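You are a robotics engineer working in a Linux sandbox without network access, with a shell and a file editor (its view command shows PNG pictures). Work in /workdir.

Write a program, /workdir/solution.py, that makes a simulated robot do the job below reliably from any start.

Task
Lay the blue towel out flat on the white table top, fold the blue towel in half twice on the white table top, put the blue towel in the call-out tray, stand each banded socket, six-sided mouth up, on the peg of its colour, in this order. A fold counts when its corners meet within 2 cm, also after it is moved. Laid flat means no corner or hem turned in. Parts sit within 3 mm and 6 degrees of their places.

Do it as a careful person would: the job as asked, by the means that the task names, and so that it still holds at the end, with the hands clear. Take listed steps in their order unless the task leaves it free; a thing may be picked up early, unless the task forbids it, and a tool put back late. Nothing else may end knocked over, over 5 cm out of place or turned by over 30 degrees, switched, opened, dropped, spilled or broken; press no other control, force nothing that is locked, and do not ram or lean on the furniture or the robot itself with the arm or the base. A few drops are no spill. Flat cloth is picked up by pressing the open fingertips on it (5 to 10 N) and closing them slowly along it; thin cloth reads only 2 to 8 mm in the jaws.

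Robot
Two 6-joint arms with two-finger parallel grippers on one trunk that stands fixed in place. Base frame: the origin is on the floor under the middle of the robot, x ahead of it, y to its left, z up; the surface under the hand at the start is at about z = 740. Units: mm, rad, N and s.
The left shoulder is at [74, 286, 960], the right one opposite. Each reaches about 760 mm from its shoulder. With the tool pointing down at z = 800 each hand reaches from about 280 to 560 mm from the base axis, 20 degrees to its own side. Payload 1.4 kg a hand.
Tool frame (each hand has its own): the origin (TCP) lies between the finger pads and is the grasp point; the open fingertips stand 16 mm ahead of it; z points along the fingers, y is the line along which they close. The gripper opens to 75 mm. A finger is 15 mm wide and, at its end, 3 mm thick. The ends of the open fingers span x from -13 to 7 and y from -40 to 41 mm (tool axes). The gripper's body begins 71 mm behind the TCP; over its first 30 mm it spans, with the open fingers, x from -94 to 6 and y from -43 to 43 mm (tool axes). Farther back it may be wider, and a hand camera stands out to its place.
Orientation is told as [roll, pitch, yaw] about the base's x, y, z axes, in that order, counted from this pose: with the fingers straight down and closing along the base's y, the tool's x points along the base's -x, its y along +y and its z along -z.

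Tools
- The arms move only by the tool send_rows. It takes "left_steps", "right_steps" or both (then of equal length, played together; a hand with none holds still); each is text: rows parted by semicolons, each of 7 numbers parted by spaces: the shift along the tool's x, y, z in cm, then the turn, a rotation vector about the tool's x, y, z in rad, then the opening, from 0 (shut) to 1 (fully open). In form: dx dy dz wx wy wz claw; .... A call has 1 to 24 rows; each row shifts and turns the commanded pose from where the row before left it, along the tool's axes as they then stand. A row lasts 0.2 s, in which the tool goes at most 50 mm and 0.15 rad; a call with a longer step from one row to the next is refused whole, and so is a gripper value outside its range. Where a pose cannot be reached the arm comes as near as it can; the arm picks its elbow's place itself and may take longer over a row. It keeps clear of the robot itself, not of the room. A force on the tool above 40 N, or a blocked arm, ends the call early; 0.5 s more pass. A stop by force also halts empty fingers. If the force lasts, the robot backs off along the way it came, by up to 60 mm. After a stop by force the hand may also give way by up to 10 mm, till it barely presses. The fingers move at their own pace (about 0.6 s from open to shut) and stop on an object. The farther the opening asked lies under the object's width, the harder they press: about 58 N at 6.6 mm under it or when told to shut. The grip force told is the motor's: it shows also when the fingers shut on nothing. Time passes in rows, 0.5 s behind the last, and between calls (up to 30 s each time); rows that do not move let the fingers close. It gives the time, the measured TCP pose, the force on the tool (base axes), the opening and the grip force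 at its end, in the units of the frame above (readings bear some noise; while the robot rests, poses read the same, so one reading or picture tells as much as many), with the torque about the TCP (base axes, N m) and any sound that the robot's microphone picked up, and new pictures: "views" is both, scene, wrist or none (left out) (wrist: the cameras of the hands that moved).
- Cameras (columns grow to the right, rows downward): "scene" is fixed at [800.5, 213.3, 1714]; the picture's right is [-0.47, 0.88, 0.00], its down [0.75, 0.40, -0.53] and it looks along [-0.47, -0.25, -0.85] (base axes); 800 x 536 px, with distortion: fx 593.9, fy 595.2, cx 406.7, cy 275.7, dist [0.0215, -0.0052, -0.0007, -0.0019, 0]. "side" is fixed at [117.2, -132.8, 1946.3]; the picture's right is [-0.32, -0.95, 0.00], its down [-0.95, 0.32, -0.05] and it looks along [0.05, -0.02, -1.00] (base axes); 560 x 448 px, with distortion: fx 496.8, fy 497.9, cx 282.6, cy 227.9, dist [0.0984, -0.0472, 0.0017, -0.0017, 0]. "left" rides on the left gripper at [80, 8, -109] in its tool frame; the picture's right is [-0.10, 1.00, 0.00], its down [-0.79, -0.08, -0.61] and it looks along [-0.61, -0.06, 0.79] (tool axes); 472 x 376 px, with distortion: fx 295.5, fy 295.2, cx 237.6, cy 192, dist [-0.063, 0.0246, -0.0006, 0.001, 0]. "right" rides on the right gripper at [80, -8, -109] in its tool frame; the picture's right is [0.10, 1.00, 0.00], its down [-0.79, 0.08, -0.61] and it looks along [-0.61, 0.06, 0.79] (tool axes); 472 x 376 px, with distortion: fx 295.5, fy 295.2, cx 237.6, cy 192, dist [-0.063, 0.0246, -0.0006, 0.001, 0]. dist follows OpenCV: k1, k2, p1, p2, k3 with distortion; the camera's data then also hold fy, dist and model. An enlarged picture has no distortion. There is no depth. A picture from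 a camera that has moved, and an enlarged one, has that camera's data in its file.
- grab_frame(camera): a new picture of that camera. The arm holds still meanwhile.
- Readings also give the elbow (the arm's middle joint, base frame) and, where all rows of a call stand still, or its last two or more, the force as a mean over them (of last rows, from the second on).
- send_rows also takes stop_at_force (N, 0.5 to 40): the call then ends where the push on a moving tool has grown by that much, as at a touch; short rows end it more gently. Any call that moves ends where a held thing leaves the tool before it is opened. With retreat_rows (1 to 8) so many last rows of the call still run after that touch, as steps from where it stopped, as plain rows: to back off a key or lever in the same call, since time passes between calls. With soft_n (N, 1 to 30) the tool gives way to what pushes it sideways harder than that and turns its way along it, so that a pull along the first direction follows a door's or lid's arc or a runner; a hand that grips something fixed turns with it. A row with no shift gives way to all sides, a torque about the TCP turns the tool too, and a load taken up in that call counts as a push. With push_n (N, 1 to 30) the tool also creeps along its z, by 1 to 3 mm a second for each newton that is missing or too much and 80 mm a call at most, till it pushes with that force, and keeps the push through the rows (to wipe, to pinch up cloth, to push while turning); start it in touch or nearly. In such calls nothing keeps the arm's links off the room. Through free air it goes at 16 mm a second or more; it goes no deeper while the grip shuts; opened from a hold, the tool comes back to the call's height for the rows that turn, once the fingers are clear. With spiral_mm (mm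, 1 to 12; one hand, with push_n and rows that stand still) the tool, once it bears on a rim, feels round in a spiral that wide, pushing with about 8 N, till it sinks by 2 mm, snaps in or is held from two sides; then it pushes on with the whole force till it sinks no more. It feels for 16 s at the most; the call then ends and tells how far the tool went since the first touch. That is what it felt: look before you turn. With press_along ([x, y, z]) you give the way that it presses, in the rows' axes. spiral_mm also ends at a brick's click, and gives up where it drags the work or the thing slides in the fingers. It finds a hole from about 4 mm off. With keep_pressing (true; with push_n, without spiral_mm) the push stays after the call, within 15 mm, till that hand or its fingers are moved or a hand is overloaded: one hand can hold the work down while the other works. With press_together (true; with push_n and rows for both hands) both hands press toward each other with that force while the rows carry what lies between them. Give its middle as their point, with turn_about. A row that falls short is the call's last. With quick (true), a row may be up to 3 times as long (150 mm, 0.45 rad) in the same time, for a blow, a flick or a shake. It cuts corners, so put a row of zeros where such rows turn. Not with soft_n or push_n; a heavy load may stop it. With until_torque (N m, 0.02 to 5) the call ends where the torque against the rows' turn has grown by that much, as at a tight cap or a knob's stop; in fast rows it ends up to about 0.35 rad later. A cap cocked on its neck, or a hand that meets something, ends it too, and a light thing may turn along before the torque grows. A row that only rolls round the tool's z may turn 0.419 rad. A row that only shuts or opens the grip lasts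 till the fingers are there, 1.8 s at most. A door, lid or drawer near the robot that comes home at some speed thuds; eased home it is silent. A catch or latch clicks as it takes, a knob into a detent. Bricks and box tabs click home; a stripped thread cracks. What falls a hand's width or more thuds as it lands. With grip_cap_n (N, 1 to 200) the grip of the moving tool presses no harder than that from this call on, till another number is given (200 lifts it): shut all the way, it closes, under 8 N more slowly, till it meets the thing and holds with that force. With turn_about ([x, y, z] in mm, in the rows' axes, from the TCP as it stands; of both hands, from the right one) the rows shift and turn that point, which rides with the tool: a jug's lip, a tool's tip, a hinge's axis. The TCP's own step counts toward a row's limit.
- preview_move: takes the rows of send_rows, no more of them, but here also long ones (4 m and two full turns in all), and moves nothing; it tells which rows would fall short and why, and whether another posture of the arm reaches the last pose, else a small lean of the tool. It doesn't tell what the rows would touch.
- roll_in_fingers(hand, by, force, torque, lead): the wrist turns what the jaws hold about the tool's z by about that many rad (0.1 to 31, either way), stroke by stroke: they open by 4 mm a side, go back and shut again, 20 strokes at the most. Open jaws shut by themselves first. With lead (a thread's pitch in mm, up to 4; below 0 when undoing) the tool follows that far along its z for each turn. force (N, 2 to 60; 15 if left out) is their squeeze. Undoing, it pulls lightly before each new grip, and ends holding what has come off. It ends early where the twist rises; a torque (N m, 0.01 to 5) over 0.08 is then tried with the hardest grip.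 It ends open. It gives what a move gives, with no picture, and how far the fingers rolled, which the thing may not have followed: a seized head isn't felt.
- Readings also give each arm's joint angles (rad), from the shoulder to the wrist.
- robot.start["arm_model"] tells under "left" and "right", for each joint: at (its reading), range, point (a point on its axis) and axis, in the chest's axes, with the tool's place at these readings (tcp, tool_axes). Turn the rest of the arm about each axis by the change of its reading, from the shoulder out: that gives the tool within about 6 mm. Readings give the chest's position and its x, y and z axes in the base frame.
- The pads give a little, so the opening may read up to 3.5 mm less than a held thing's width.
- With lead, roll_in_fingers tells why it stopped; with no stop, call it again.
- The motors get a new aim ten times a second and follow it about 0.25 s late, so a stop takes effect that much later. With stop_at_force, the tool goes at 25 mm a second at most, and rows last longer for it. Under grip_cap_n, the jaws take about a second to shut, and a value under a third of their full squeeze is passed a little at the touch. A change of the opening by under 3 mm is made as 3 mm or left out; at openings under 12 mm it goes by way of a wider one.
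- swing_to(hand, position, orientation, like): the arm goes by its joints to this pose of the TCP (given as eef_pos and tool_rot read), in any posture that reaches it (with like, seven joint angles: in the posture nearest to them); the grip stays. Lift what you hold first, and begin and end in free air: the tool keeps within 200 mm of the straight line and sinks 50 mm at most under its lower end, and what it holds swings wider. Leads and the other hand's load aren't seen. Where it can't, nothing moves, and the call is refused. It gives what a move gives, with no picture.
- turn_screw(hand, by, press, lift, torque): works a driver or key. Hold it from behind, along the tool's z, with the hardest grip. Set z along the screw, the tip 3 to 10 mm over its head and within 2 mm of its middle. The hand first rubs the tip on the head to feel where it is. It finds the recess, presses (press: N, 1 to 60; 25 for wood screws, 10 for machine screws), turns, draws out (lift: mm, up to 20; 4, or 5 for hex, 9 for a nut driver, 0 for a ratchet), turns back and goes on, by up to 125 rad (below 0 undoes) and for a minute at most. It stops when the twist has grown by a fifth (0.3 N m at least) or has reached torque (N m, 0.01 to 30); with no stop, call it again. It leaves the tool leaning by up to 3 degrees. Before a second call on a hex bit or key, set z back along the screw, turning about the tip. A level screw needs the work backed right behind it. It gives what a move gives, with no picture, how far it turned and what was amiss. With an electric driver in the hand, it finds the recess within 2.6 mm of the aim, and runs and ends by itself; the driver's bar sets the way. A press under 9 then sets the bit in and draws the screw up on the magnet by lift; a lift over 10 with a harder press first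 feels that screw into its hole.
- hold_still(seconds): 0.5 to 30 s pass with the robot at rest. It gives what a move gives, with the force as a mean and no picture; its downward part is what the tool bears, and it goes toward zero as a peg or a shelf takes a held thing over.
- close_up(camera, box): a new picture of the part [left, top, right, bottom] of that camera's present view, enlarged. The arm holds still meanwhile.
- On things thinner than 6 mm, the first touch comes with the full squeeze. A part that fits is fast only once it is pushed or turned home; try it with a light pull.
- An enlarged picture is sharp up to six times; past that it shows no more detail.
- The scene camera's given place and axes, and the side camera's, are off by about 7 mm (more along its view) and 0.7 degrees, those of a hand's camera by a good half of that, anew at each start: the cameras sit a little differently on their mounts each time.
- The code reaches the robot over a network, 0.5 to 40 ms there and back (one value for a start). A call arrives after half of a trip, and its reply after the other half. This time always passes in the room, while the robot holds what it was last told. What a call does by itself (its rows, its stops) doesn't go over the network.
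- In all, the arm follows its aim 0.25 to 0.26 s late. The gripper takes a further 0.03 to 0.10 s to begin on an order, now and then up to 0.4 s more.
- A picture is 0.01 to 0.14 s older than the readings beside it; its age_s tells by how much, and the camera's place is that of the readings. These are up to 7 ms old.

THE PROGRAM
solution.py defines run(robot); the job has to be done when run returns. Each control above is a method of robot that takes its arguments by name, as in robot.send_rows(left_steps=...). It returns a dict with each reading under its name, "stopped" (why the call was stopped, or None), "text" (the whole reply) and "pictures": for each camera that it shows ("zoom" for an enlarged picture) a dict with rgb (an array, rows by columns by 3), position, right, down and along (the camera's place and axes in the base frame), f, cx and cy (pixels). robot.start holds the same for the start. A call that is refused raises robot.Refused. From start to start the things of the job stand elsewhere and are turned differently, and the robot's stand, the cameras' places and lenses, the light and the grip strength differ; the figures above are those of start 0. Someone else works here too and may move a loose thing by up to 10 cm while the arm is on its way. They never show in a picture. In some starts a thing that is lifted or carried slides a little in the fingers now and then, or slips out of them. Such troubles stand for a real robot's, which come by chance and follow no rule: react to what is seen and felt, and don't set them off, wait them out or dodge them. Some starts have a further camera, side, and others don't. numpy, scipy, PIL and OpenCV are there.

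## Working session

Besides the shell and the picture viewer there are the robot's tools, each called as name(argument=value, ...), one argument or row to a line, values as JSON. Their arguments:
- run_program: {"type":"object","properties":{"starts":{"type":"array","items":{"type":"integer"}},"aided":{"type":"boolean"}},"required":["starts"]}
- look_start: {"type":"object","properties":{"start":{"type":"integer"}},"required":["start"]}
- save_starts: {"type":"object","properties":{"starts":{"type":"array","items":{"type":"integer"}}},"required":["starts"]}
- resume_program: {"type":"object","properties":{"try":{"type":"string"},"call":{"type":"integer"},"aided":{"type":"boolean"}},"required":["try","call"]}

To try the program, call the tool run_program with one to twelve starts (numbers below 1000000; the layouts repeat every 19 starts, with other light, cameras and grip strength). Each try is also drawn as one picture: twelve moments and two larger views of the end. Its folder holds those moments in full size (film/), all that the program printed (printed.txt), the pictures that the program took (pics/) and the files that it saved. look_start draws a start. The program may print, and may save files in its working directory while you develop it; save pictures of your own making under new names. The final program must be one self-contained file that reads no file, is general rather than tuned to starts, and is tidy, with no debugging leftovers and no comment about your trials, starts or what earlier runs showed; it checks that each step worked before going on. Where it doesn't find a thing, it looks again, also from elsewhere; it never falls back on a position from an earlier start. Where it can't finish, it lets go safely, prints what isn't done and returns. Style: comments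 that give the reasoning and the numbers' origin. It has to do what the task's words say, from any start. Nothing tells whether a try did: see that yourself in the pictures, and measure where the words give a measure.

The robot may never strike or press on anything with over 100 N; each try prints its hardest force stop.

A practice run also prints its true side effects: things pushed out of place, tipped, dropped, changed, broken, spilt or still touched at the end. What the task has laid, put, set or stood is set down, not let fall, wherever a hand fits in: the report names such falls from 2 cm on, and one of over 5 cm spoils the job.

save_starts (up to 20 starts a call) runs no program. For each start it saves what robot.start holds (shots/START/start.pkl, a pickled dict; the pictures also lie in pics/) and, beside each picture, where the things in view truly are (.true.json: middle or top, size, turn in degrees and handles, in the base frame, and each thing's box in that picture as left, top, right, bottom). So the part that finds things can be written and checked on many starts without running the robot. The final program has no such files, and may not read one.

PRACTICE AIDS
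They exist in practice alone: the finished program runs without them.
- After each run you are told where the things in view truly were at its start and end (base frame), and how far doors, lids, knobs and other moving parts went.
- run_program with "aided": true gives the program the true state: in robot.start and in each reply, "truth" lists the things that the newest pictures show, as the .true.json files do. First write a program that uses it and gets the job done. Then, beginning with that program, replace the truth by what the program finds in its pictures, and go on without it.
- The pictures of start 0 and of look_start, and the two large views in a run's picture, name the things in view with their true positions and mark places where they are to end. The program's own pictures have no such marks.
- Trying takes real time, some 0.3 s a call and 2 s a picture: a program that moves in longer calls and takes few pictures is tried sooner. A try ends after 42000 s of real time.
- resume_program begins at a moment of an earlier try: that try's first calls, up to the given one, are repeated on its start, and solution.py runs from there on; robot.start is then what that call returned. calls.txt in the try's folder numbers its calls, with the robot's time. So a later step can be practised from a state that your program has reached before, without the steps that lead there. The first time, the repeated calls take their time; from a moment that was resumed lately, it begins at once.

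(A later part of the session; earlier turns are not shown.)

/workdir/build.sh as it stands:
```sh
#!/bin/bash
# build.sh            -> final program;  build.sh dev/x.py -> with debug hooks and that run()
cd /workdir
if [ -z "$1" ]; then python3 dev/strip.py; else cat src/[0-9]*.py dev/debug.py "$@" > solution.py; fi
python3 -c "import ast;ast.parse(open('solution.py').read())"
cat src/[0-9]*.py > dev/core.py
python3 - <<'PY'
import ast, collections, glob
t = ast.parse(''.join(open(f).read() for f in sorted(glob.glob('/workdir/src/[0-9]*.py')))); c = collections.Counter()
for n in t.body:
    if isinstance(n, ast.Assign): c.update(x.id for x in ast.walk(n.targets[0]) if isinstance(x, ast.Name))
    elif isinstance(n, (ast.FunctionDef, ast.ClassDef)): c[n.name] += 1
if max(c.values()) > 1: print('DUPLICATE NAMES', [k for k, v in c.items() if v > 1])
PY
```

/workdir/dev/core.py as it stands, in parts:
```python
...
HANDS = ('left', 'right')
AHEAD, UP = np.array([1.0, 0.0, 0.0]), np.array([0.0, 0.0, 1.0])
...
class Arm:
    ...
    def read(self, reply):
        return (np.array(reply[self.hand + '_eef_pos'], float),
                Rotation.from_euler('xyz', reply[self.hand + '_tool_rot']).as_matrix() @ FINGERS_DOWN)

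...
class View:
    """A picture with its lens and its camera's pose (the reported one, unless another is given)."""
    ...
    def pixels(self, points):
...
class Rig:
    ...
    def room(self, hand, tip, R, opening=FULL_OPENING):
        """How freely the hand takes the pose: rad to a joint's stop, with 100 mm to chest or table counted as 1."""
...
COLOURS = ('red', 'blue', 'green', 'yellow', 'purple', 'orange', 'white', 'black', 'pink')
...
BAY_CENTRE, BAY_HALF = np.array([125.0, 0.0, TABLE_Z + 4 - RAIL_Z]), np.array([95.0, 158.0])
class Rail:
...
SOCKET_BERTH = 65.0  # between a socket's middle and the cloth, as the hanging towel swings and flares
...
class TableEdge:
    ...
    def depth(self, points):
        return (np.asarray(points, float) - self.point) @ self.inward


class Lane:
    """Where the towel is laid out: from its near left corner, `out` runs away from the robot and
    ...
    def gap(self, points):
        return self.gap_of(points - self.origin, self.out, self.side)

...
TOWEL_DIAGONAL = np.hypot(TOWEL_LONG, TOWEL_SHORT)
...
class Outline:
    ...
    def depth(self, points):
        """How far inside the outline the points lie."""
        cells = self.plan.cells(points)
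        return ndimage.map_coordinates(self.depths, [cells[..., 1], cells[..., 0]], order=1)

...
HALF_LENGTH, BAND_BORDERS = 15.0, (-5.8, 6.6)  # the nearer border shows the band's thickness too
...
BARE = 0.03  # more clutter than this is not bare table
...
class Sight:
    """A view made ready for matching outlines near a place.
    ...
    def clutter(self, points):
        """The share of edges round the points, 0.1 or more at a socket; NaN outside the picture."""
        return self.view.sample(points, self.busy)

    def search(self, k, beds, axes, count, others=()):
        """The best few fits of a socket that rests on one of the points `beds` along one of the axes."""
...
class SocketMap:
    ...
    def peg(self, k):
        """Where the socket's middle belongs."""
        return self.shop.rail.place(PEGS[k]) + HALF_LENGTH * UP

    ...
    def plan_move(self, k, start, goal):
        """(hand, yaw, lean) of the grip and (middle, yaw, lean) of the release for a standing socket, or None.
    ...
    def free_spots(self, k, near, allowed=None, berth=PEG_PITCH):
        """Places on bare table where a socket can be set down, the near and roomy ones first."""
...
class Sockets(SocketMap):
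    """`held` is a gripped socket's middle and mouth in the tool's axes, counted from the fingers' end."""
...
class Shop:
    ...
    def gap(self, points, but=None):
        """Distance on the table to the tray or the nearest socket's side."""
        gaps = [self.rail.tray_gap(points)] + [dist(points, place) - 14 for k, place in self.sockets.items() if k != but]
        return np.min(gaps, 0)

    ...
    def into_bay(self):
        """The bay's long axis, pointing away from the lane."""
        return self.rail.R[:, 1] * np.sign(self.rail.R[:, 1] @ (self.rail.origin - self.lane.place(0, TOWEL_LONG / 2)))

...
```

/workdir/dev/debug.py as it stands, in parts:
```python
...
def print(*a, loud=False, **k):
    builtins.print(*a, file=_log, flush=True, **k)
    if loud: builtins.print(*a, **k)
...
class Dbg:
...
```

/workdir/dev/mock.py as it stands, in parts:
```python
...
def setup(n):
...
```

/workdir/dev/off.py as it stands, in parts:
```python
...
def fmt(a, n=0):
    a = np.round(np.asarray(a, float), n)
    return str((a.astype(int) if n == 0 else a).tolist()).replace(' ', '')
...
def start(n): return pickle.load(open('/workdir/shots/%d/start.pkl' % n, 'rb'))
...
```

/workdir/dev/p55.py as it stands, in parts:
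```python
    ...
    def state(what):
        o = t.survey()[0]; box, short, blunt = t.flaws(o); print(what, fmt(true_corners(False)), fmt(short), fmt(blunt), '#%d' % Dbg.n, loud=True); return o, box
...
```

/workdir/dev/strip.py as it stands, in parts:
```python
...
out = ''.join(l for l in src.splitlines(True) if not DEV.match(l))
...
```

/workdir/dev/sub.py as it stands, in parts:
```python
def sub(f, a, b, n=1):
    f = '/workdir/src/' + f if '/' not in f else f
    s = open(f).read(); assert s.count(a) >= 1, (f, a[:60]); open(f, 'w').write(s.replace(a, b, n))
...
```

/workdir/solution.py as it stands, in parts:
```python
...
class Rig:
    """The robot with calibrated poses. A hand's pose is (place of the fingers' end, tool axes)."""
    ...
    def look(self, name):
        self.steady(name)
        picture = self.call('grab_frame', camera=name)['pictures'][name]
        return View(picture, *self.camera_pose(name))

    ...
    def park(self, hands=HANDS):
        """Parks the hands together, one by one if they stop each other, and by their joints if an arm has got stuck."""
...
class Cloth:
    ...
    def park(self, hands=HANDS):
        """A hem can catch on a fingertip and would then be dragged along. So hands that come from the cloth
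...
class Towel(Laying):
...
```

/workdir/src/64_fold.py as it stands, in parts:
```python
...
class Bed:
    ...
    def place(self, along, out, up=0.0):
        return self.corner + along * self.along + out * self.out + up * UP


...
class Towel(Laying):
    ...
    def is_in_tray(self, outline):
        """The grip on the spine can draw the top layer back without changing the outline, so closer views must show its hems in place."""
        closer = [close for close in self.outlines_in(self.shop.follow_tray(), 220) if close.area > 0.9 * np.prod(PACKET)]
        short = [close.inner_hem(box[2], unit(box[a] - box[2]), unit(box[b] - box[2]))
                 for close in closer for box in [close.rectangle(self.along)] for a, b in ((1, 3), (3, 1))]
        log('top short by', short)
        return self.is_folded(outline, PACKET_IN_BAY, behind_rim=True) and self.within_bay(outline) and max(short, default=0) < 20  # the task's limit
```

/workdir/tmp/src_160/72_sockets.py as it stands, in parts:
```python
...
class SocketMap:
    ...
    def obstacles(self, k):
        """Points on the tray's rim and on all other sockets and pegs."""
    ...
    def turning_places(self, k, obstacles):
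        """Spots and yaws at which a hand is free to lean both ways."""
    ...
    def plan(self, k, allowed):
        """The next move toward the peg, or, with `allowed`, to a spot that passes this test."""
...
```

View /workdir/runs/159_start305/film.png

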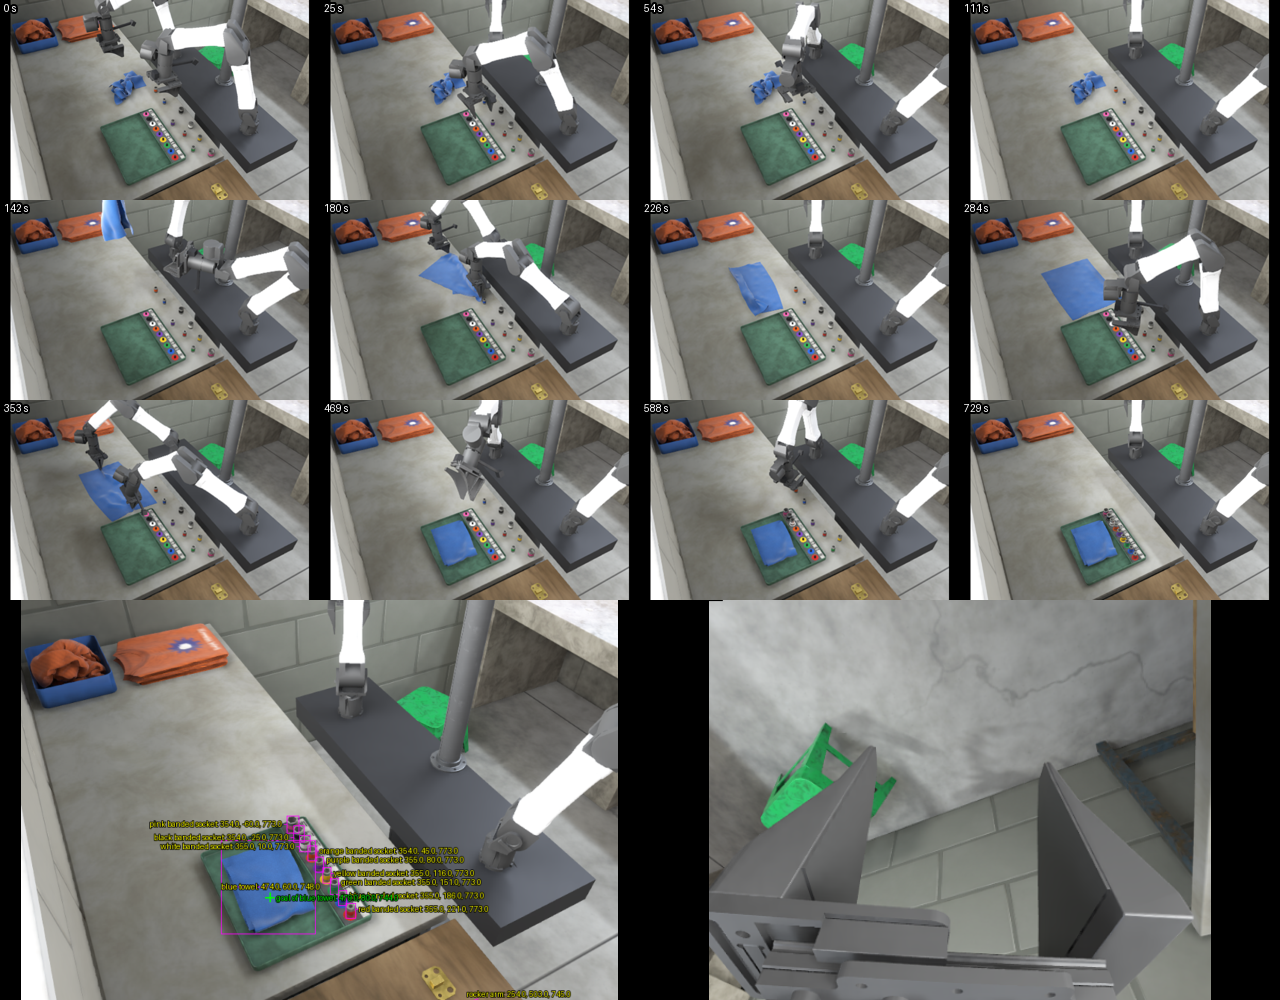

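```bash
cd /workdir; sed -n 20,73p src/72_sockets.py; sed -n 205,309p src/72_sockets.py; grep -n "SOCKET_BERTH =\|^BARE" src/*.py; grep -B1 -A1 "PLAN.*None" runs/1[2-6]*_start*/log.txt | cut -c1-150 | grep "PLAN\|begins"
```

```text
    """A socket's axis in the tool's axes once the jaws have shut, which turn it along or across them."""
    axis = axis @ R
    return unit(axis * ([0, 1, 0] if abs(axis[1]) > 0.85 else [1, 0, 1]))


class SocketMap:
    """Sockets go by their place k in COLOURS. `places` holds their middles, `mouths` their axes."""

    def __init__(self, shop):
        self.shop, self.rig = shop, shop.rig
        self.places, self.mouths = shop.sockets, {}
        self.sights, self.seated = [], set()
        self.first_sights, self.first_places = [], []
        self.doubts, self.blocked = [], []  # where a hand found no socket, and where it did not get to
        self.hand = None
        self.failures = np.zeros(9)
        self.random = np.random.default_rng(0)  # varies the grips after a failure, so that it is not repeated

    def peg(self, k):
        """Where the socket's middle belongs."""
        return self.shop.rail.place(PEGS[k]) + HALF_LENGTH * UP

    def others(self, k):
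        return [place for j, place in self.places.items() if j != k]

    def use(self, hand):
        self.rig.park([other for other in HANDS if other != hand])
        self.hand = hand

    def follow_tray(self):
        self.rig.park()
        self.shop.follow_tray()
        self.places.update({k: self.peg(k) for k in self.seated})

    def looks(self):
        """Batches of close-ups: the fixed cameras' of the tray and the table before it, then theirs
        of the table round about, then the hands'."""
        rig, rail = self.rig, self.shop.rail

        def fixed(middles):
            tiles = [rail.place([(x + u, y + v, 0) for u in (-170, 170) for v in (-160, 160)]) for x, y in middles]
            return [Sight(rig.look_at(name, tile), tile.mean(0)) for name in rig.fixed for tile in tiles
                    if rig.outlook(name).shows(tile.mean(0))]

        yield fixed([(-70, 180), (-70, -70), (-70, -320)])
        yield fixed([(190, 130), (190, -130), (190, -400), (-70, -570)])
        for x, y in ((-20, 90), (-20, -90), (-130, 170), (-130, -10), (-130, -190), (-130, -370)):
            middle = rail.place([x, y, 0])
            hand = min(HANDS, key=lambda hand: dist(middle, SHOULDER[hand]))
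            self.use(hand)
            yaw = heading(middle - SHOULDER[hand]) + self.random.uniform(-0.6, 0.6)
            rig.move({hand: rig.way_to(hand, *rig.carry_poses(hand, [middle + 140 * UP + 50 * toward(yaw)], yaw)[0])}, speed=240, rest=1)
            yield [Sight(rig.look(hand), middle)]

        x, y, z = ((obstacles[dist(obstacles, tip) < 90] - tip) @ R).T
        back = np.maximum(-z, 0)
        beyond = np.maximum(np.maximum(x - 8 - 0.1 * back, 0.77 * (-x - 8) - 0.64 * back), 0)
        beside = np.maximum(np.maximum(opening / 2 - np.abs(y), np.abs(y) - opening / 2 - 3 - 0.33 * back), 0)
        return np.linalg.norm([beyond, beside, np.maximum(z, 0)], axis=0).min(initial=20)

    def strain(self, hand, grip, spare, obstacles):
        """A cost that grows as the hand comes near its limits or its fingers near things, and if
        the chest keeps its camera from seeing the socket."""
        tip, R, width = grip
        room = self.rig.room(hand, tip, R)
        room = room > 0.04 and min(room, self.rig.room(hand, self.over(tip, R), R))
        if room <= 0.04 or any(h == hand and dist(tip, place) < 25 and np.abs(R - axes).max() < 0.18 for h, place, axes in self.blocked):
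            return np.inf
        gap = self.finger_gap(tip, R, width + spare, obstacles)
        camera = self.over(tip, R) + R @ (self.rig.arms[hand].mount[0] - FINGER_END)
        view = chest_gap(np.linspace(camera, at_height(tip, TABLE_Z + 8), 30)).min()
        return np.inf if view < 3 else 0.3 * max(10 - gap, 0) + 8 * (gap < 1) + 10 * max(0.2 - room, 0) + 0.4 * max(15 - view, 0)

    def best_grip(self, hand, k, centre, axis, lean, spare, obstacles, quarter=0):
        """Cost and yaw of the easiest grip with that lean, the jaws `spare` mm wider than the socket.
        On a lying socket, the yaw is about that many quarter turns from the axis."""
        bearing, best = heading(centre - SHOULDER[hand]), (np.inf, None)
        if upright(axis):
            yaws = [(0.5 * abs(turn), bearing + turn) for turn in np.arange(-1.8, 1.81, 0.15)]
        else:
            yaws = [(5 * abs(askew), heading(axis) + quarter * np.pi / 2 + askew) for askew in (0, 0.3, -0.3, 0.7, -0.7)[:5 - quarter % 2 * 2]]
        for cost, yaw in sorted(yaws):
            cost += self.failures[k] * self.random.uniform(0, 0.7)
            if cost < best[0]:
                cost += self.strain(hand, self.grip(k, centre, axis, yaw, lean), spare, obstacles)
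                if cost < best[0]:
                    best = cost, yaw
        return best

    def plan_move(self, k, start, goal):
        """(hand, yaw, lean) of the grip and (middle, yaw, lean) of the release for a standing socket, or None.
        It stays upright only if the lean is the same at both ends."""
        obstacles, best = self.obstacles(k), (np.inf, None)
        for lean in sorted(LEANS, key=abs):
            for hand in HANDS:
                cost = 2 * abs(lean) + 0.7 * (hand != self.hand)
                if cost < best[0]:
                    put = self.best_grip(hand, k, goal, UP, lean, 6, obstacles)
                    pick = self.best_grip(hand, k, start, UP, lean, 14, obstacles) if cost + put[0] < best[0] else put
                    if cost + put[0] + pick[0] < best[0]:
                        best = cost + put[0] + pick[0], ((hand, pick[1], lean), (goal, put[1], lean))
        return best[1]

    def free_spots(self, k, near, allowed=None, berth=PEG_PITCH):
        """Places on bare table where a socket can be set down, the near and roomy ones first."""
        shop = self.shop
        spots = at_height(shop.rail.place([(x, y, 0) for x in range(-220, 200, 15) for y in range(-520, 200, 15)]), TABLE_Z)
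        clutter = np.fmin.reduce([sight.clutter(spots) for sight in self.sights])
        room = np.min([shop.edge.depth(spots), shop.gap(spots, k) + 14, spots[:, 0] - CHEST[1, 0]], 0)
        order = np.argsort(dist(spots, near) + 10 * np.maximum(berth + 15 - room, 0))
        return [spots[i] for i in order if room[i] > berth and not clutter[i] > 2 * BARE and (allowed is None or allowed(spots[i]))]

    def turning_places(self, k, obstacles):
        """Spots and yaws at which a hand is free to lean both ways."""
        places = []
        for spot in self.free_spots(k, self.places[k], berth=62)[:200:5]:
            hand = min(HANDS, key=lambda hand: dist(spot, SHOULDER[hand]))
            places += [(spot, yaw) for yaw in heading(spot - SHOULDER[hand]) + np.array([1.3, -1.3, 0.8, -0.8, 0.3, -0.3]) if all(
                self.strain(hand, self.grip(k, spot + RADII[k] * UP, toward(yaw), yaw, lean), 20, obstacles) < 3 for lean in (-0.7, 0.7))]
        return places

    def plan_turn(self, k):
        """Like plan_move, for a socket that is not mouth up: gripped at one lean and released at another,
        it turns by up to 85 degrees. Where that does not right it, it is laid where the next turn will."""
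        centre, mouth, obstacles, choices = self.places[k], self.mouths[k], self.obstacles(k), []
        for hand, lean, quarter in product(HANDS, LEANS, range(1 if upright(mouth) else 4)):
            cost, yaw = self.best_grip(hand, k, centre, mouth, lean, 8, obstacles, quarter)
            for last in LEANS[:-1] if cost < np.inf else []:
                axis = aim(0, last) @ gripped(mouth, aim(yaw, lean))
                rise = np.arcsin(np.clip(axis[2], -1, 1))
                if min(np.pi / 2 - rise, abs(rise)) < TIPPING:
                    worth = cost + 0.5 * abs(last) + (12 * (np.pi / 2 - rise) if upright(axis) else 6 + 8 * abs(rise))
                    choices.append((worth, (hand, yaw, lean), last, axis))
        places, tried = self.turning_places(k, obstacles), set()
        for _, pick, last, axis in sorted(choices, key=lambda choice: choice[0]):
            across = np.pi / 2 * (abs(axis[1]) > 0.85)  # held by its ends
            for (spot, yaw), flip in product(places, (0, np.pi)) if (pick[0], last, across) not in tried else []:
                goal, yaw = spot + resting_height(k, axis) * UP, yaw + flip + across
                if self.strain(pick[0], (goal - 4 * UP, aim(yaw, last), 2 * HALF_LENGTH), 10, obstacles) < 8:
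                    return pick, (goal, yaw, last)
            tried.add((pick[0], last, across))
        return None

    def plan(self, k, allowed):
        """The next move toward the peg, or, with `allowed`, to a spot that passes this test."""
        centre, peg = self.places[k], self.peg(k)
        if self.mouths[k][2] < 0.9:
            return self.plan_turn(k)
        direct = not allowed and all(dist(place, peg) > 22 for place in self.others(k))
        plan = direct and self.plan_move(k, centre, peg)
        if plan:
            return plan
        if allowed or direct or self.shop.rail.tray_gap(centre) == 0:
            spots = self.free_spots(k, peg if direct else centre, allowed)[:150]
            for spot in spots[::len(spots) // 30 + 1]:
                plan = self.plan_move(k, centre, spot + HALF_LENGTH * UP)
                if plan and (not direct or self.plan_move(k, spot + HALF_LENGTH * UP, peg)):
                    return plan
        return None
src/45_table.py:7:SOCKET_BERTH = 65.0  # between a socket's middle and the cloth, as the hanging towel swings and flares
src/70_sight.py:13:BARE = 0.03  # more clutter than this is not bare table
runs/124_start25/log.txt:PLAN black None
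runs/124_start25/log.txt-PLAN white ('left', '[-0.11,-0.3]', '[354,312,773]', '[0.04,-0.3]')
runs/124_start29/log.txt:PLAN black None
runs/124_start29/log.txt-PLAN white ('left', '[-0.94,0.5]', '[548,-47,773]', '[-0.62,0.5]')
runs/131_start40/log.txt:PLAN pink None
runs/131_start40/log.txt-towel begins at 53 t99 lane [195,0,742] [1.0,0.0,0.0] 414.0
runs/131_start42/log.txt:PLAN orange None
runs/131_start42/log.txt-towel begins at 53 t104 lane [205,0,742] [1.0,0.0,0.0] 414.0
runs/147_start40/log.txt:PLAN pink None
runs/147_start40/log.txt-towel begins at 53 t96 lane [195,0,742] [1.0,0.0,0.0] 414.0
runs/156_start124/log.txt:PLAN black None
runs/156_start124/log.txt-PLAN white ('left', '[-0.94,0.5]', '[548,-47,773]', '[-0.62,0.5]')
runs/156_start133/log.txt:PLAN yellow None
runs/156_start133/log.txt-PLAN green ('left', '[-0.74,-0.2]', '[353,155,773]', '[-0.46,-0.2]')
runs/156_start133/log.txt:PLAN yellow None
runs/158_start141/log.txt:PLAN purple None
runs/158_start141/log.txt-towel begins at 87 t145 lane [195,-140,742] [1.0,0.05,0.0] 414.0
runs/160_start305/log.txt:PLAN blue None
runs/160_start305/log.txt:PLAN orange None
runs/160_start305/log.txt-towel begins at 59 t86 lane [195,-140,742] [1.0,0.0,0.0] 414.0
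```

```bash
cd /workdir/dev; cat > z11.py <<'EOF'
from mock import *
import pickle, re
from multiprocessing import Pool
cv2.setNumThreads(1)
def case(name):
    run = '/workdir/runs/' + name; n = int(name.split('start')[1])
    robot, rig, shop = setup(n % 19); s = pickle.load(open(run + '/state.pkl', 'rb')); V = pickle.load(open(run + '/views.pkl', 'rb'))
    for h in HANDS: rig.arms[h].error, rig.arms[h].mount = s['arms'][h]
    shop.rail = Rail(*s['rail']); shop.sockets = s['sockets']; vars(shop.edge).update(s['edge'])
    lane = shop.lane = Lane.__new__(Lane); vars(shop.lane).update(s['lane'])
    begin = int(re.search(r'towel begins at (\d+)', open(run + '/log.txt').read())[1])
    views = [View(dict(d['pic'], rgb=cv2.imread(glob.glob(run + '/v%03d_%s.*g' % (d['n'], d['name']))[0])[..., ::-1].copy()), d['p'], d['R']) for d in V if 30 < d['n'] <= begin and d['name'] in ('scene', 'side')]
    m = Sockets(shop)
    for x, y in [(-70, 180), (-70, -70), (-70, -320)]:
        mid = shop.rail.place([x, y, 0])
        for cam in {tuple(np.round(v.p / 200)) for v in views}:
            v = min((v for v in views if tuple(np.round(v.p / 200)) == cam), key=lambda v: np.linalg.norm(v.pixels(mid) - v.size / 2) / v.focal[0] ** 1.5)
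            m.sights.append(Sight(v, mid))
    corners = [lane.place(out, side) for out in (0, lane.depth - 30) for side in (0, TOWEL_DIAGONAL)] + [shop.rail.place(BAY_CENTRE) - BAY_HALF[1] * shop.into_bay()]
    c = np.array(rig.T['blue towel']['corners'])
    swept = cv2.convexHull(np.float32(np.vstack([c, corners])[:, :2]))
    way = lambda place, margin: -cv2.pointPolygonTest(swept, (float(place[0]), float(place[1])), True) < SOCKET_BERTH + margin
    return shop, m, way
def one(name):
    shop, m, way = case(name); out = [name]
    for k, p in list(m.places.items()):
        if way(p, 0):
            ok = lambda spot: not way(spot, 15)
            a = m.free_spots(k, p, ok); keep = core.BARE; core.BARE = 9; b = m.free_spots(k, p, ok); core.BARE = keep
            cl = np.fmin.reduce([s.clutter(np.array(b)) for s in m.sights]) if b else []
            out.append('  %s %s free %d, without clutter %d, to peg %s\n     ' % (COLOURS[k], fmt(p), len(a), len(b), bool(m.plan_move(k, p, m.peg(k))))
                       + ' '.join('%s%.2f%s' % (fmt(q[:2]), c, '+' if m.plan_move(k, p, q + HALF_LENGTH * UP) else '-') for q, c in list(zip(b, cl))[::len(b) // 8 + 1]))
    return '\n'.join(out)
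if __name__ == '__main__':
    with Pool(2) as p: print('\n'.join(p.map(one, ['160_start305', '158_start141', '147_start40', '131_start42'], 1)))
EOF
time timeout 90 python3 z11.py; grep -n "^PEG_PITCH\|^CHEST\|^RADII\|^LEANS" ../src/*.py
```

```text
../src/30_rig.py:19:CHEST = np.array([[-130.0, -430.0, 800.0], [165.0, 430.0, 860.0]])  # the plate that bears the arms, from pictures
../src/40_rail.py:14:PEG_PITCH, PEG_RADIUS, PEG_HEIGHT, DISC_RADIUS = 35.1, 4.5, 14.0, 14.45
../src/70_sight.py:9:RADII = np.array([8.5, 8.5, 8.5, 9.0, 9.65, 10.3, 11.55, 12.2, 13.5])
../src/72_sockets.py:8:LEANS = np.r_[np.arange(-0.7, 0.81, 0.1), 0.85]  # beyond these the gripper's body or its camera meets the table
multiprocessing.pool.RemoteTraceback: 
"""
Traceback (most recent call last):
  File "/workdir/dev/z11.py", line 31, in one
    out.append('  %s %s free %d, without clutter %d, to peg %s\n     ' % (COLOURS[k], fmt(p), len(a), len(b), bool(m.plan_move(k, p, m.peg(k))))
                                                                                                                   ~~~~~~~~~~~^^^^^^^^^^^^^^^^
  File "/workdir/dev/core.py", line 2530, in plan_move
    obstacles, best = self.obstacles(k), (np.inf, None)
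                      ~~~~~~~~~~~~~~^^^
  File "/workdir/dev/core.py", line 2466, in obstacles
    axes = Rotation.align_vectors([self.mouths[j]], [UP])[0].as_matrix()
                                   ~~~~~~~~~~~^^^
KeyError: 0
"""

The above exception was the direct cause of the following exception:

Traceback (most recent call last):
  File "/workdir/dev/z11.py", line 35, in <module>
    with Pool(2) as p: print('\n'.join(p.map(one, ['160_start305', '158_start141', '147_start40', '131_start42'], 1)))
                                       ~~~~~^^^^^^^^^^^^^^^^^^^^^^^^^^^^^^^^^^^^^^^^^^^^^^^^^^^^^^^^^^^^^^^^^^^^^^^^
KeyError: 0

real	0m1.912s
user	0m3.040s
sys	0m0.271s
```

```bash
cd /workdir/dev; sed -i 's/^    m = Sockets(shop)$/    m = Sockets(shop); m.mouths = {k: UP for k in m.places}/' z11.py; time timeout 90 python3 z11.py
```

```text
160_start305
  blue [235,-105,755] free 0, without clutter 52, to peg True
     [242,-39]0.08+ [257,-9]0.08+ [287,-39]0.12+ [287,6]0.10+ [288,81]0.11+ [289,111]0.12+ [291,261]0.08+ [215,232]0.10+
  orange [232,-206,755] free 0, without clutter 52, to peg True
     [242,-39]0.08+ [257,-9]0.08+ [287,-39]0.12+ [287,6]0.10+ [288,81]0.11+ [289,111]0.12+ [291,261]0.08+ [215,232]0.10+
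158_start141
  purple [245,-173,755] free 0, without clutter 35, to peg True
     [273,-31]0.10+ [212,149]0.08+ [227,179]0.09+ [257,254]0.08+ [227,269]0.10+ [287,269]0.07+ [287,254]0.10+
147_start40
  pink [247,114,755] free 0, without clutter 82, to peg True
     [254,162]0.12+ [224,207]0.09+ [255,237]0.09+ [285,221]0.14+ [240,342]0.10+ [285,401]0.20+ [286,476]0.21+ [256,567]0.22+
131_start42
  orange [267,83,755] free 0, without clutter 93, to peg True
     [225,130]0.15+ [285,189]0.10+ [210,115]0.07+ [211,205]0.11+ [287,384]0.19+ [227,355]0.25+ [288,489]0.21+ [273,474]0.28+
real	0m8.974s
user	0m15.839s
sys	0m0.229s
```

```bash
cd /workdir/dev; python3 - <<'EOF'
from sub import *
sub('72_sockets.py', """        return [spots[i] for i in order if room[i] > berth and not clutter[i] > 2 * BARE and (allowed is None or allowed(spots[i]))]
""", """        free = [i for i in order if room[i] > berth and (allowed is None or allowed(spots[i]))]
        grain = np.nanpercentile(np.r_[0, clutter[free]], 25)  # most of these spots are bare, and show only the table's and the picture's grain
        return [spots[i] for i in free if not clutter[i] > BARE + max(grain, BARE)]
""")
sub('64_fold.py', "max(short, default=0) < 20  # the task's limit", "max(short, default=0) < 19  # the task allows 20 mm")
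EOF
cd ..; ./build.sh; cd dev; python3 smoke.py; cat > z12.py <<'EOF'
from z11 import *
def two(name):
    shop, m, way = case(name); out = [name]; t = time.time()
    assert m.free_spots(0, m.places[0], lambda spot: False) == []
    for k, p in list(m.places.items()):
        if way(p, 0):
            ok = lambda spot: not way(spot, 15); n = len(m.free_spots(k, p, ok)); plan = m.plan(k, ok)
            if plan:
                goal = m.places[k] = plan[1][0]
                out.append('%s %s spots %d -> %s %s gap %.0f edge %.0f then peg %s' % (COLOURS[k], fmt(p), n, plan[0][0], fmt(goal), shop.gap(goal, k), shop.edge.depth(goal), bool(m.plan_move(k, goal, m.peg(k)))))
            else: out.append('%s none' % COLOURS[k])
    out.append('all to pegs %s' % ''.join('+' if m.plan_move(k, p, m.peg(k)) else '-' for k, p in sorted(m.places.items())))
    out.append('turning places %d' % len(m.turning_places(5, m.obstacles(5))))
    return ' | '.join(out) + ' %.0fs' % (time.time() - t)
with Pool(2) as p: print('\n'.join(p.map(two, ['160_start305', '158_start141', '147_start40', '131_start42'], 1)))
EOF
time timeout 120 python3 z12.py; for r in 124_start25 124_start29 156_start124 156_start133; do echo $r; grep "^PLAN\|^Not done\|job is done" ../runs/$r/log.txt | cut -c1-40 | tr '\n' ';'; echo; done
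```

```text
never used: [] lines 2884 longest 163
undefined ['a', 'b', 'k', 'way', 'x', 'xs', 'y', 'ys', 'z', 'zs']
attrs []
reached first call
160_start305 | blue [235,-105,755] spots 40 -> right [242,-39,755] gap 42 edge 83 then peg True | orange [232,-206,755] spots 32 -> right [213,37,755] gap 35 edge 53 then peg True | all to pegs +++++++++ | turning places 35 5s
158_start141 | purple [245,-173,755] spots 29 -> right [273,-31,755] gap 31 edge 111 then peg True | all to pegs +++++++++ | turning places 26 4s
147_start40 | pink [247,114,755] spots 46 -> left [254,162,755] gap 44 edge 96 then peg True | all to pegs +++++++++ | turning places 21 3s
131_start42 | orange [267,83,755] spots 41 -> left [225,145,755] gap 98 edge 52 then peg True | all to pegs +++++++++ | turning places 21 3s
124_start25
PLAN red ('left', '[-0.66,-0.3]', '[224,;PLAN black ('left', '[-0.39,-0.3]', '[26;PLAN black ('left', '[-0.01,-0.7]', '[26;PLAN black ('left', '[-0.31,-0.5]', '[26;PLAN black ('left', '[-0.03,-0.7]', '[26;PLAN black ('left', '[0.14,-0.6]', '[269;PLAN black ('left', '[-0.31,-0.5]', '[26;PLAN black ('left', '[-0.16,-0.6]', '[26;PLAN pink ('left', '[-0.15,-0.2]', '[354;PLAN black ('left', '[-0.16,-0.4]', '[35;PLAN black None;PLAN white ('left', '[-0.11,-0.3]', '[35;PLAN orange ('left', '[0.27,-0.0]', '[35;PLAN purple ('left', '[1.0,-0.0]', '[353;PLAN yellow ('left', '[0.76,-0.2]', '[35;PLAN green ('left', '[0.64,-0.2]', '[353;PLAN blue ('left', '[0.13,-0.2]', '[353,;PLAN red ('left', '[-0.78,-0.2]', '[353,;PLAN black ('right', '[-0.51,0.7]', '[35;PLAN black ('right', '[0.38,0.7]', '[354;PLAN black ('left', '[-0.31,-0.6]', '[35;PLAN black ('left', '[-0.24,-0.2]', '[35;PLAN black ('left', '[-0.99,-0.0]', '[35;PLAN pink ('left', '[4.98,0.85]', '[254,;PLAN pink ('left', '[-1.16,-0.0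]', '[354;The job is done.;
124_start29
PLAN pink ('left', '[-0.83,0.7]', '[498,;PLAN black None;PLAN white ('left', '[-0.94,0.5]', '[548;PLAN orange ('left', '[-0.17,0.7]', '[57;PLAN purple ('left', '[-0.31,0.7]', '[59;PLAN purple ('left', '[0.45,0.4]', '[307;PLAN purple ('right', '[1.95,-0.7]', '[2;PLAN purple ('right', '[1.07,0.6]', '[59;PLAN yellow ('left', '[-0.52,0.8]', '[62;PLAN yellow ('left', '[-0.28,0.8]', '[62;PLAN green ('left', '[-0.51,0.8]', '[650;PLAN green ('left', '[-0.45,0.7]', '[650;PLAN blue ('left', '[-0.82,0.8]', '[675,;PLAN blue ('left', '[-0.28,0.8]', '[675,;PLAN red ('left', '[-0.72,0.85]', '[700,;PLAN black ('left', '[-0.49,0.85]', '[52;PLAN black ('left', '[-0.04,0.85]', '[52;PLAN black ('right', '[0.17,0.2]', '[526;The job is done.;
156_start124
PLAN pink ('left', '[-0.83,0.7]', '[497,;PLAN black None;PLAN white ('left', '[-0.94,0.5]', '[548;PLAN orange ('left', '[-0.16,0.6]', '[57;PLAN purple ('left', '[-0.31,0.7]', '[59;PLAN yellow ('left', '[-0.52,0.7]', '[62;PLAN green ('left', '[-0.51,0.8]', '[649;PLAN blue ('left', '[-0.82,0.8]', '[675,;PLAN blue ('left', '[-0.3,0.8]', '[675,7;PLAN blue ('left', '[-0.24,0.8]', '[675,;PLAN red ('left', '[-0.72,0.85]', '[700,;PLAN red ('left', '[-0.43,0.85]', '[700,;PLAN black ('left', '[-0.49,0.85]', '[52;PLAN black ('left', '[-0.04,0.85]', '[52;PLAN black ('right', '[0.47,0.5]', '[524;The job is done.;
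156_start133
PLAN red ('right', '[0.19,-0.3]', '[210,;PLAN yellow ('right', '[0.69,-0.3]', '[2;PLAN pink ('right', '[0.08,-0.3]', '[355;PLAN pink ('right', '[0.08,-0.3]', '[355;PLAN black ('right', '[1.27,-0.0]', '[35;PLAN black ('right', '[0.5,-0.0]', '[354;PLAN white ('right', '[1.11,-0.1]', '[35;PLAN orange ('right', '[1.16,0.1]', '[35;PLAN purple ('left', '[-0.22,-0.3]', '[3;PLAN yellow ('left', '[0.27,-0.2]', '[35;PLAN yellow None;PLAN green ('left', '[-0.74,-0.2]', '[35;PLAN blue ('left', '[-0.94,-0.0]', '[353;PLAN red ('left', '[-0.54,-0.2]', '[353,;PLAN yellow None;PLAN yellow ('left', '[4.67,0.5]', '[346;PLAN yellow ('left', '[1.68,-0.4]', '[36;PLAN yellow ('left', '[4.74,0.5]', '[345;PLAN yellow ('left', '[4.73,0.2]', '[345;PLAN yellow ('left', '[4.82,0.2]', '[345;PLAN yellow ('right', '[-3.28,-0.2]', '[;PLAN yellow ('right', '[-0.82,-0.7]', '[;PLAN yellow ('right', '[0.16,0.3]', '[35;The job is done.;
real	0m9.184s
user	0m16.627s
sys	0m0.294s
```

```bash
cd /workdir; ./build.sh; cp solution.py tmp/final_161.py; NOW=$(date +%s); cat > dev/p59.py <<EOF
_run = run
BUILT = $NOW
def _wall():
    return (time.time() - (BUILT if 0 < Dbg.t0 - BUILT < 6000 else Dbg.t0)) / 60
def _aid():
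    def _dT(self, shop):
        shop.rig.park(); shop.rig.look('scene'); raise KeyError('stop')
    Towel.__init__ = _dT
    _plain_call = Rig.call
    def _stop_call(self, control, **a):
        if _wall() > 10: raise KeyError('hard stop')
        return _plain_call(self, control, **a)
    Rig.call = _stop_call
@guarded
def run(robot):
    if robot.start.get('truth'): _aid()
    try: _run(robot)
    except KeyError as e:
        if 'stop' not in str(e): raise
    print('RES end t%.0f' % Dbg.rig.reply['clock'], 'wall %.0f min' % _wall(), loud=True)
EOF
./build.sh dev/p59.py; cd dev; python3 smoke.py
```

```text
never used: [] lines 2884 longest 163
undefined ['a', 'b', 'k', 'way', 'x', 'xs', 'y', 'ys', 'z', 'zs']
attrs []
reached first call
```

run_program(
  starts=[305,141,40,42],
  aided=true,
)

```text
start 305: the program ran to its end; ended at 163 s after 92 calls; force stops 0; side effects: none; picture: runs/161_start305/film.png
truly, at the start (base frame, mm): blue towel middle [369.0, -295.0, 761.0], its own corners [[455.0, -197.0, 748.0], [378.0, -284.0, 741.0], [327.0, -428.0, 742.0], [255.0, -271.0, 741.0]], 22% lying open; white table top top [500.0, -470.0, 740.0], turned 90.0 degrees; call-out tray top [479.0, 80.0, 744.0], turned -90.0 degrees; red banded socket middle [251.0, 128.0, 755.0], turned 60.0 degrees; blue banded socket middle [233.0, -102.0, 755.0], turned -81.0 degrees; green banded socket middle [263.0, 217.0, 755.0], turned -73.0 degrees; yellow banded socket middle [205.0, 182.0, 755.0], turned 134.0 degrees; purple banded socket middle [267.0, 45.0, 755.0], turned -121.0 degrees; orange banded socket middle [230.0, -203.0, 755.0], turned -12.0 degrees; white banded socket middle [200.0, 98.0, 755.0], turned -6.0 degrees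; black banded socket middle [190.0, -6.0, 755.0], turned -87.0 degrees; pink banded socket middle [207.0, 271.0, 755.0], turned -130.0 degrees; call-out tray middle [445.0, 80.0, 754.0], turned -90.0 degrees; guide plate middle [276.0, 425.0, 748.0], turned -90.0 degrees
truly, at the end (base frame, mm): blue towel middle [369.0, -295.0, 761.0], its own corners [[455.0, -197.0, 748.0], [378.0, -284.0, 741.0], [327.0, -428.0, 742.0], [255.0, -271.0, 741.0]], 22% lying open; white table top top [500.0, -470.0, 740.0], turned 90.0 degrees; call-out tray top [479.0, 80.0, 744.0], turned -90.0 degrees; red banded socket middle [251.0, 128.0, 755.0], turned 60.0 degrees; blue banded socket middle [242.0, -36.0, 755.0], turned -74.0 degrees; green banded socket middle [263.0, 217.0, 755.0], turned -73.0 degrees; yellow banded socket middle [205.0, 182.0, 755.0], turned 134.0 degrees; purple banded socket middle [267.0, 45.0, 755.0], turned -121.0 degrees; orange banded socket middle [213.0, 39.0, 755.0], turned -27.0 degrees; white banded socket middle [200.0, 98.0, 755.0], turned -6.0 degrees; black banded socket middle [190.0, -6.0, 755.0], turned -87.0 degrees; pink banded socket middle [207.0, 271.0, 755.0], turned -130.0 degrees; rocker arm middle [254.0, 503.0, 745.0], turned -90.0 degrees
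RES end t162 wall 4 min

start 141: the program ran to its end; ended at 178 s after 105 calls; force stops 0; side effects: none; picture: runs/161_start141/film.png
truly, at the start (base frame, mm): blue towel middle [369.0, -294.0, 766.0], its own corners [[452.0, -183.0, 750.0], [400.0, -260.0, 741.0], [307.0, -410.0, 743.0], [291.0, -250.0, 741.0]], 21% lying open; white table top top [500.0, -470.0, 740.0], turned 90.0 degrees; call-out tray top [479.0, 80.0, 744.0], turned -90.0 degrees; red banded socket middle [274.0, -65.0, 755.0], turned -108.0 degrees; blue banded socket middle [248.0, -102.0, 755.0], turned -54.0 degrees; green banded socket middle [271.0, 199.0, 755.0], turned -170.0 degrees; yellow banded socket middle [279.0, 133.0, 755.0], turned -177.0 degrees; purple banded socket middle [241.0, -177.0, 755.0], turned 36.0 degrees; orange banded socket middle [200.0, 219.0, 755.0], turned -30.0 degrees; white banded socket middle [224.0, -25.0, 755.0], turned 0.0 degrees; black banded socket middle [199.0, 87.0, 755.0], turned -76.0 degrees; pink banded socket middle [265.0, 81.0, 755.0], turned -36.0 degrees; call-out tray middle [445.0, 80.0, 754.0], turned -90.0 degrees
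truly, at the end (base frame, mm): blue towel middle [369.0, -294.0, 766.0], its own corners [[452.0, -183.0, 750.0], [400.0, -260.0, 741.0], [307.0, -410.0, 743.0], [291.0, -250.0, 741.0]], 21% lying open; white table top top [500.0, -470.0, 740.0], turned 90.0 degrees; call-out tray top [479.0, 80.0, 744.0], turned -90.0 degrees; red banded socket middle [270.0, -7.0, 755.0], turned -136.0 degrees; blue banded socket middle [226.0, 24.0, 755.0], turned -46.0 degrees; green banded socket middle [271.0, 199.0, 755.0], turned -170.0 degrees; yellow banded socket middle [279.0, 133.0, 755.0], turned -177.0 degrees; purple banded socket middle [227.0, 128.0, 755.0], turned 1.0 degrees; orange banded socket middle [200.0, 219.0, 755.0], turned -30.0 degrees; white banded socket middle [224.0, -25.0, 755.0], turned 0.0 degrees; black banded socket middle [199.0, 87.0, 755.0], turned -76.0 degrees; pink banded socket middle [265.0, 81.0, 755.0], turned -36.0 degrees; spring retainer middle [225.0, 627.0, 744.0], turned -90.0 degrees; rocker arm middle [254.0, 555.0, 745.0], turned -90.0 degrees; rocker arm middle [254.0, 503.0, 745.0], turned -90.0 degrees; cover nut middle [290.0, 638.0, 745.0], turned -90.0 degrees
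RES end t178 wall 4 min

start 40: the program ran to its end; ended at 129 s after 70 calls; force stops 0; side effects: none; picture: runs/161_start40/film.png
truly, at the start (base frame, mm): blue towel middle [380.0, 92.0, 767.0], its own corners [[462.0, 195.0, 753.0], [400.0, 82.0, 741.0], [299.0, -4.0, 742.0], [324.0, 102.0, 741.0]], 16% lying open; white table top top [500.0, -170.0, 740.0], turned 90.0 degrees; call-out tray top [479.0, 380.0, 744.0], turned -90.0 degrees; red banded socket middle [196.0, 151.0, 755.0], turned 7.0 degrees; blue banded socket middle [246.0, 448.0, 755.0], turned 126.0 degrees; green banded socket middle [198.0, 424.0, 755.0], turned -66.0 degrees; yellow banded socket middle [247.0, 384.0, 755.0], turned -179.0 degrees; purple banded socket middle [266.0, 524.0, 755.0], turned -11.0 degrees; orange banded socket middle [204.0, 477.0, 755.0], turned -163.0 degrees; white banded socket middle [264.0, 282.0, 755.0], turned -129.0 degrees; black banded socket middle [192.0, 309.0, 755.0], turned 75.0 degrees; pink banded socket middle [246.0, 113.0, 755.0], turned -145.0 degrees; call-out tray middle [445.0, 380.0, 754.0], turned -90.0 degrees; guide plate middle [276.0, 725.0, 748.0], turned -90.0 degrees
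truly, at the end (base frame, mm): blue towel middle [380.0, 92.0, 767.0], its own corners [[462.0, 195.0, 753.0], [400.0, 82.0, 741.0], [299.0, -4.0, 741.0], [324.0, 102.0, 741.0]], 16% lying open; white table top top [500.0, -170.0, 740.0], turned 90.0 degrees; call-out tray top [479.0, 380.0, 744.0], turned -90.0 degrees; red banded socket middle [196.0, 151.0, 755.0], turned 7.0 degrees; blue banded socket middle [246.0, 448.0, 755.0], turned 126.0 degrees; green banded socket middle [198.0, 424.0, 755.0], turned -66.0 degrees; yellow banded socket middle [247.0, 384.0, 755.0], turned -179.0 degrees; purple banded socket middle [266.0, 524.0, 755.0], turned -11.0 degrees; orange banded socket middle [204.0, 477.0, 755.0], turned -163.0 degrees; white banded socket middle [264.0, 282.0, 755.0], turned -129.0 degrees; black banded socket middle [192.0, 309.0, 755.0], turned 75.0 degrees; pink banded socket middle [254.0, 176.0, 755.0], turned -133.0 degrees
RES end t129 wall 3 min

start 42: the program ran to its end; ended at 130 s after 69 calls; force stops 0; side effects: none; picture: runs/161_start42/film.png
truly, at the start (base frame, mm): blue towel middle [380.0, 97.0, 768.0], its own corners [[454.0, 202.0, 741.0], [396.0, 142.0, 741.0], [325.0, -29.0, 741.0], [334.0, 147.0, 741.0]], 18% lying open; white table top top [500.0, -170.0, 740.0], turned 90.0 degrees; call-out tray top [479.0, 380.0, 744.0], turned -90.0 degrees; red banded socket middle [276.0, 334.0, 755.0], turned 119.0 degrees; blue banded socket middle [195.0, 447.0, 755.0], turned -139.0 degrees; green banded socket middle [250.0, 545.0, 755.0], turned 67.0 degrees; yellow banded socket middle [189.0, 522.0, 755.0], turned -25.0 degrees; purple banded socket middle [280.0, 279.0, 755.0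], turned -138.0 degrees; orange banded socket middle [253.0, 83.0, 755.0], turned 83.0 degrees; white banded socket middle [270.0, 443.0, 755.0], turned 101.0 degrees; black banded socket middle [212.0, 318.0, 755.0], turned -84.0 degrees; pink banded socket middle [200.0, 257.0, 755.0], turned -56.0 degrees; call-out tray middle [445.0, 380.0, 754.0], turned -90.0 degrees
truly, at the end (base frame, mm): blue towel middle [378.0, 97.0, 767.0], its own corners [[455.0, 200.0, 741.0], [396.0, 142.0, 741.0], [325.0, -29.0, 741.0], [328.0, 150.0, 741.0]], 19% lying open; white table top top [500.0, -170.0, 740.0], turned 90.0 degrees; call-out tray top [479.0, 380.0, 744.0], turned -90.0 degrees; red banded socket middle [276.0, 334.0, 755.0], turned 119.0 degrees; blue banded socket middle [195.0, 447.0, 755.0], turned -139.0 degrees; green banded socket middle [250.0, 545.0, 755.0], turned 67.0 degrees; yellow banded socket middle [189.0, 522.0, 755.0], turned -25.0 degrees; purple banded socket middle [280.0, 279.0, 755.0], turned -138.0 degrees; orange banded socket middle [211.0, 145.0, 755.0], turned 126.0 degrees; white banded socket middle [270.0, 443.0, 755.0], turned 101.0 degrees; black banded socket middle [212.0, 318.0, 755.0], turned -84.0 degrees; pink banded socket middle [200.0, 257.0, 755.0], turned -56.0 degrees
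RES end t130 wall 4 min
```

```bash
cd /workdir; ./build.sh; cmp solution.py tmp/final_161.py && echo clean; (cd dev; python3 smoke.py); grep -c -i "Dbg\|truth\|pickle\|imwrite\|snap(\|BUILT\b\|RIDGE_INSET" solution.py; tail -17 solution.py; for d in runs/159_start*; do echo "$d: $(tail -1 $d/printed.txt | cut -c1-130)"; done; head -3 runs/159_start301/calls.txt; grep -il "left the tool\|thud" runs/159_start*/*.txt
```

```text
never used: [] lines 2884 longest 163
clean
undefined ['a', 'b', 'k', 'way', 'x', 'xs', 'y', 'ys', 'z', 'zs']
attrs []
reached first call
0

def run(robot):
    rig = Rig(robot)
    undone = 'the towel is not folded in the tray, and the sockets are not on their pegs'
    try:
        calibration = Calibration(rig)
        calibration.run()
        shop = Shop(rig, calibration)
        sockets = Sockets(shop)
        clear_lane(shop, sockets)
        Towel(shop).fold_into_tray()
        undone, shop.bay_filling = 'not all sockets are on their pegs', 10.0
        missing = sockets.stand_all()
        print('Not done: no socket stands on the peg for ' + ', '.join(missing) if missing else 'The job is done.')
    except (GiveUp, robot.Refused) as reason:
        print('Not done: %s (%s).' % (undone, reason))
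    let_go_safely(rig)
runs/159_start300: The job is done.
runs/159_start301: The job is done.
runs/159_start302: The job is done.
runs/159_start303: The job is done.
runs/159_start304: Not done: the towel is not folded in the tray, and the sockets are not on their pegs (the towel would not lie flat).
runs/159_start305: The job is done.
runs/159_start306: Not done: the towel is not folded in the tray, and the sockets are not on their pegs (the towel would not lie flat).
runs/159_start307: The job is done.
runs/159_start308: Not done: the towel is not folded in the tray, and the sockets are not on their pegs (the towel would not lie flat).
runs/159_start309: The job is done.
runs/159_start310: The job is done.
runs/159_start311: Not done: the towel is not folded in the tray, and the sockets are not on their pegs (the towel would not lie flat).
1 4.8 s send_rows
2 4.8 s grab_frame
3 6.5 s close_up
```

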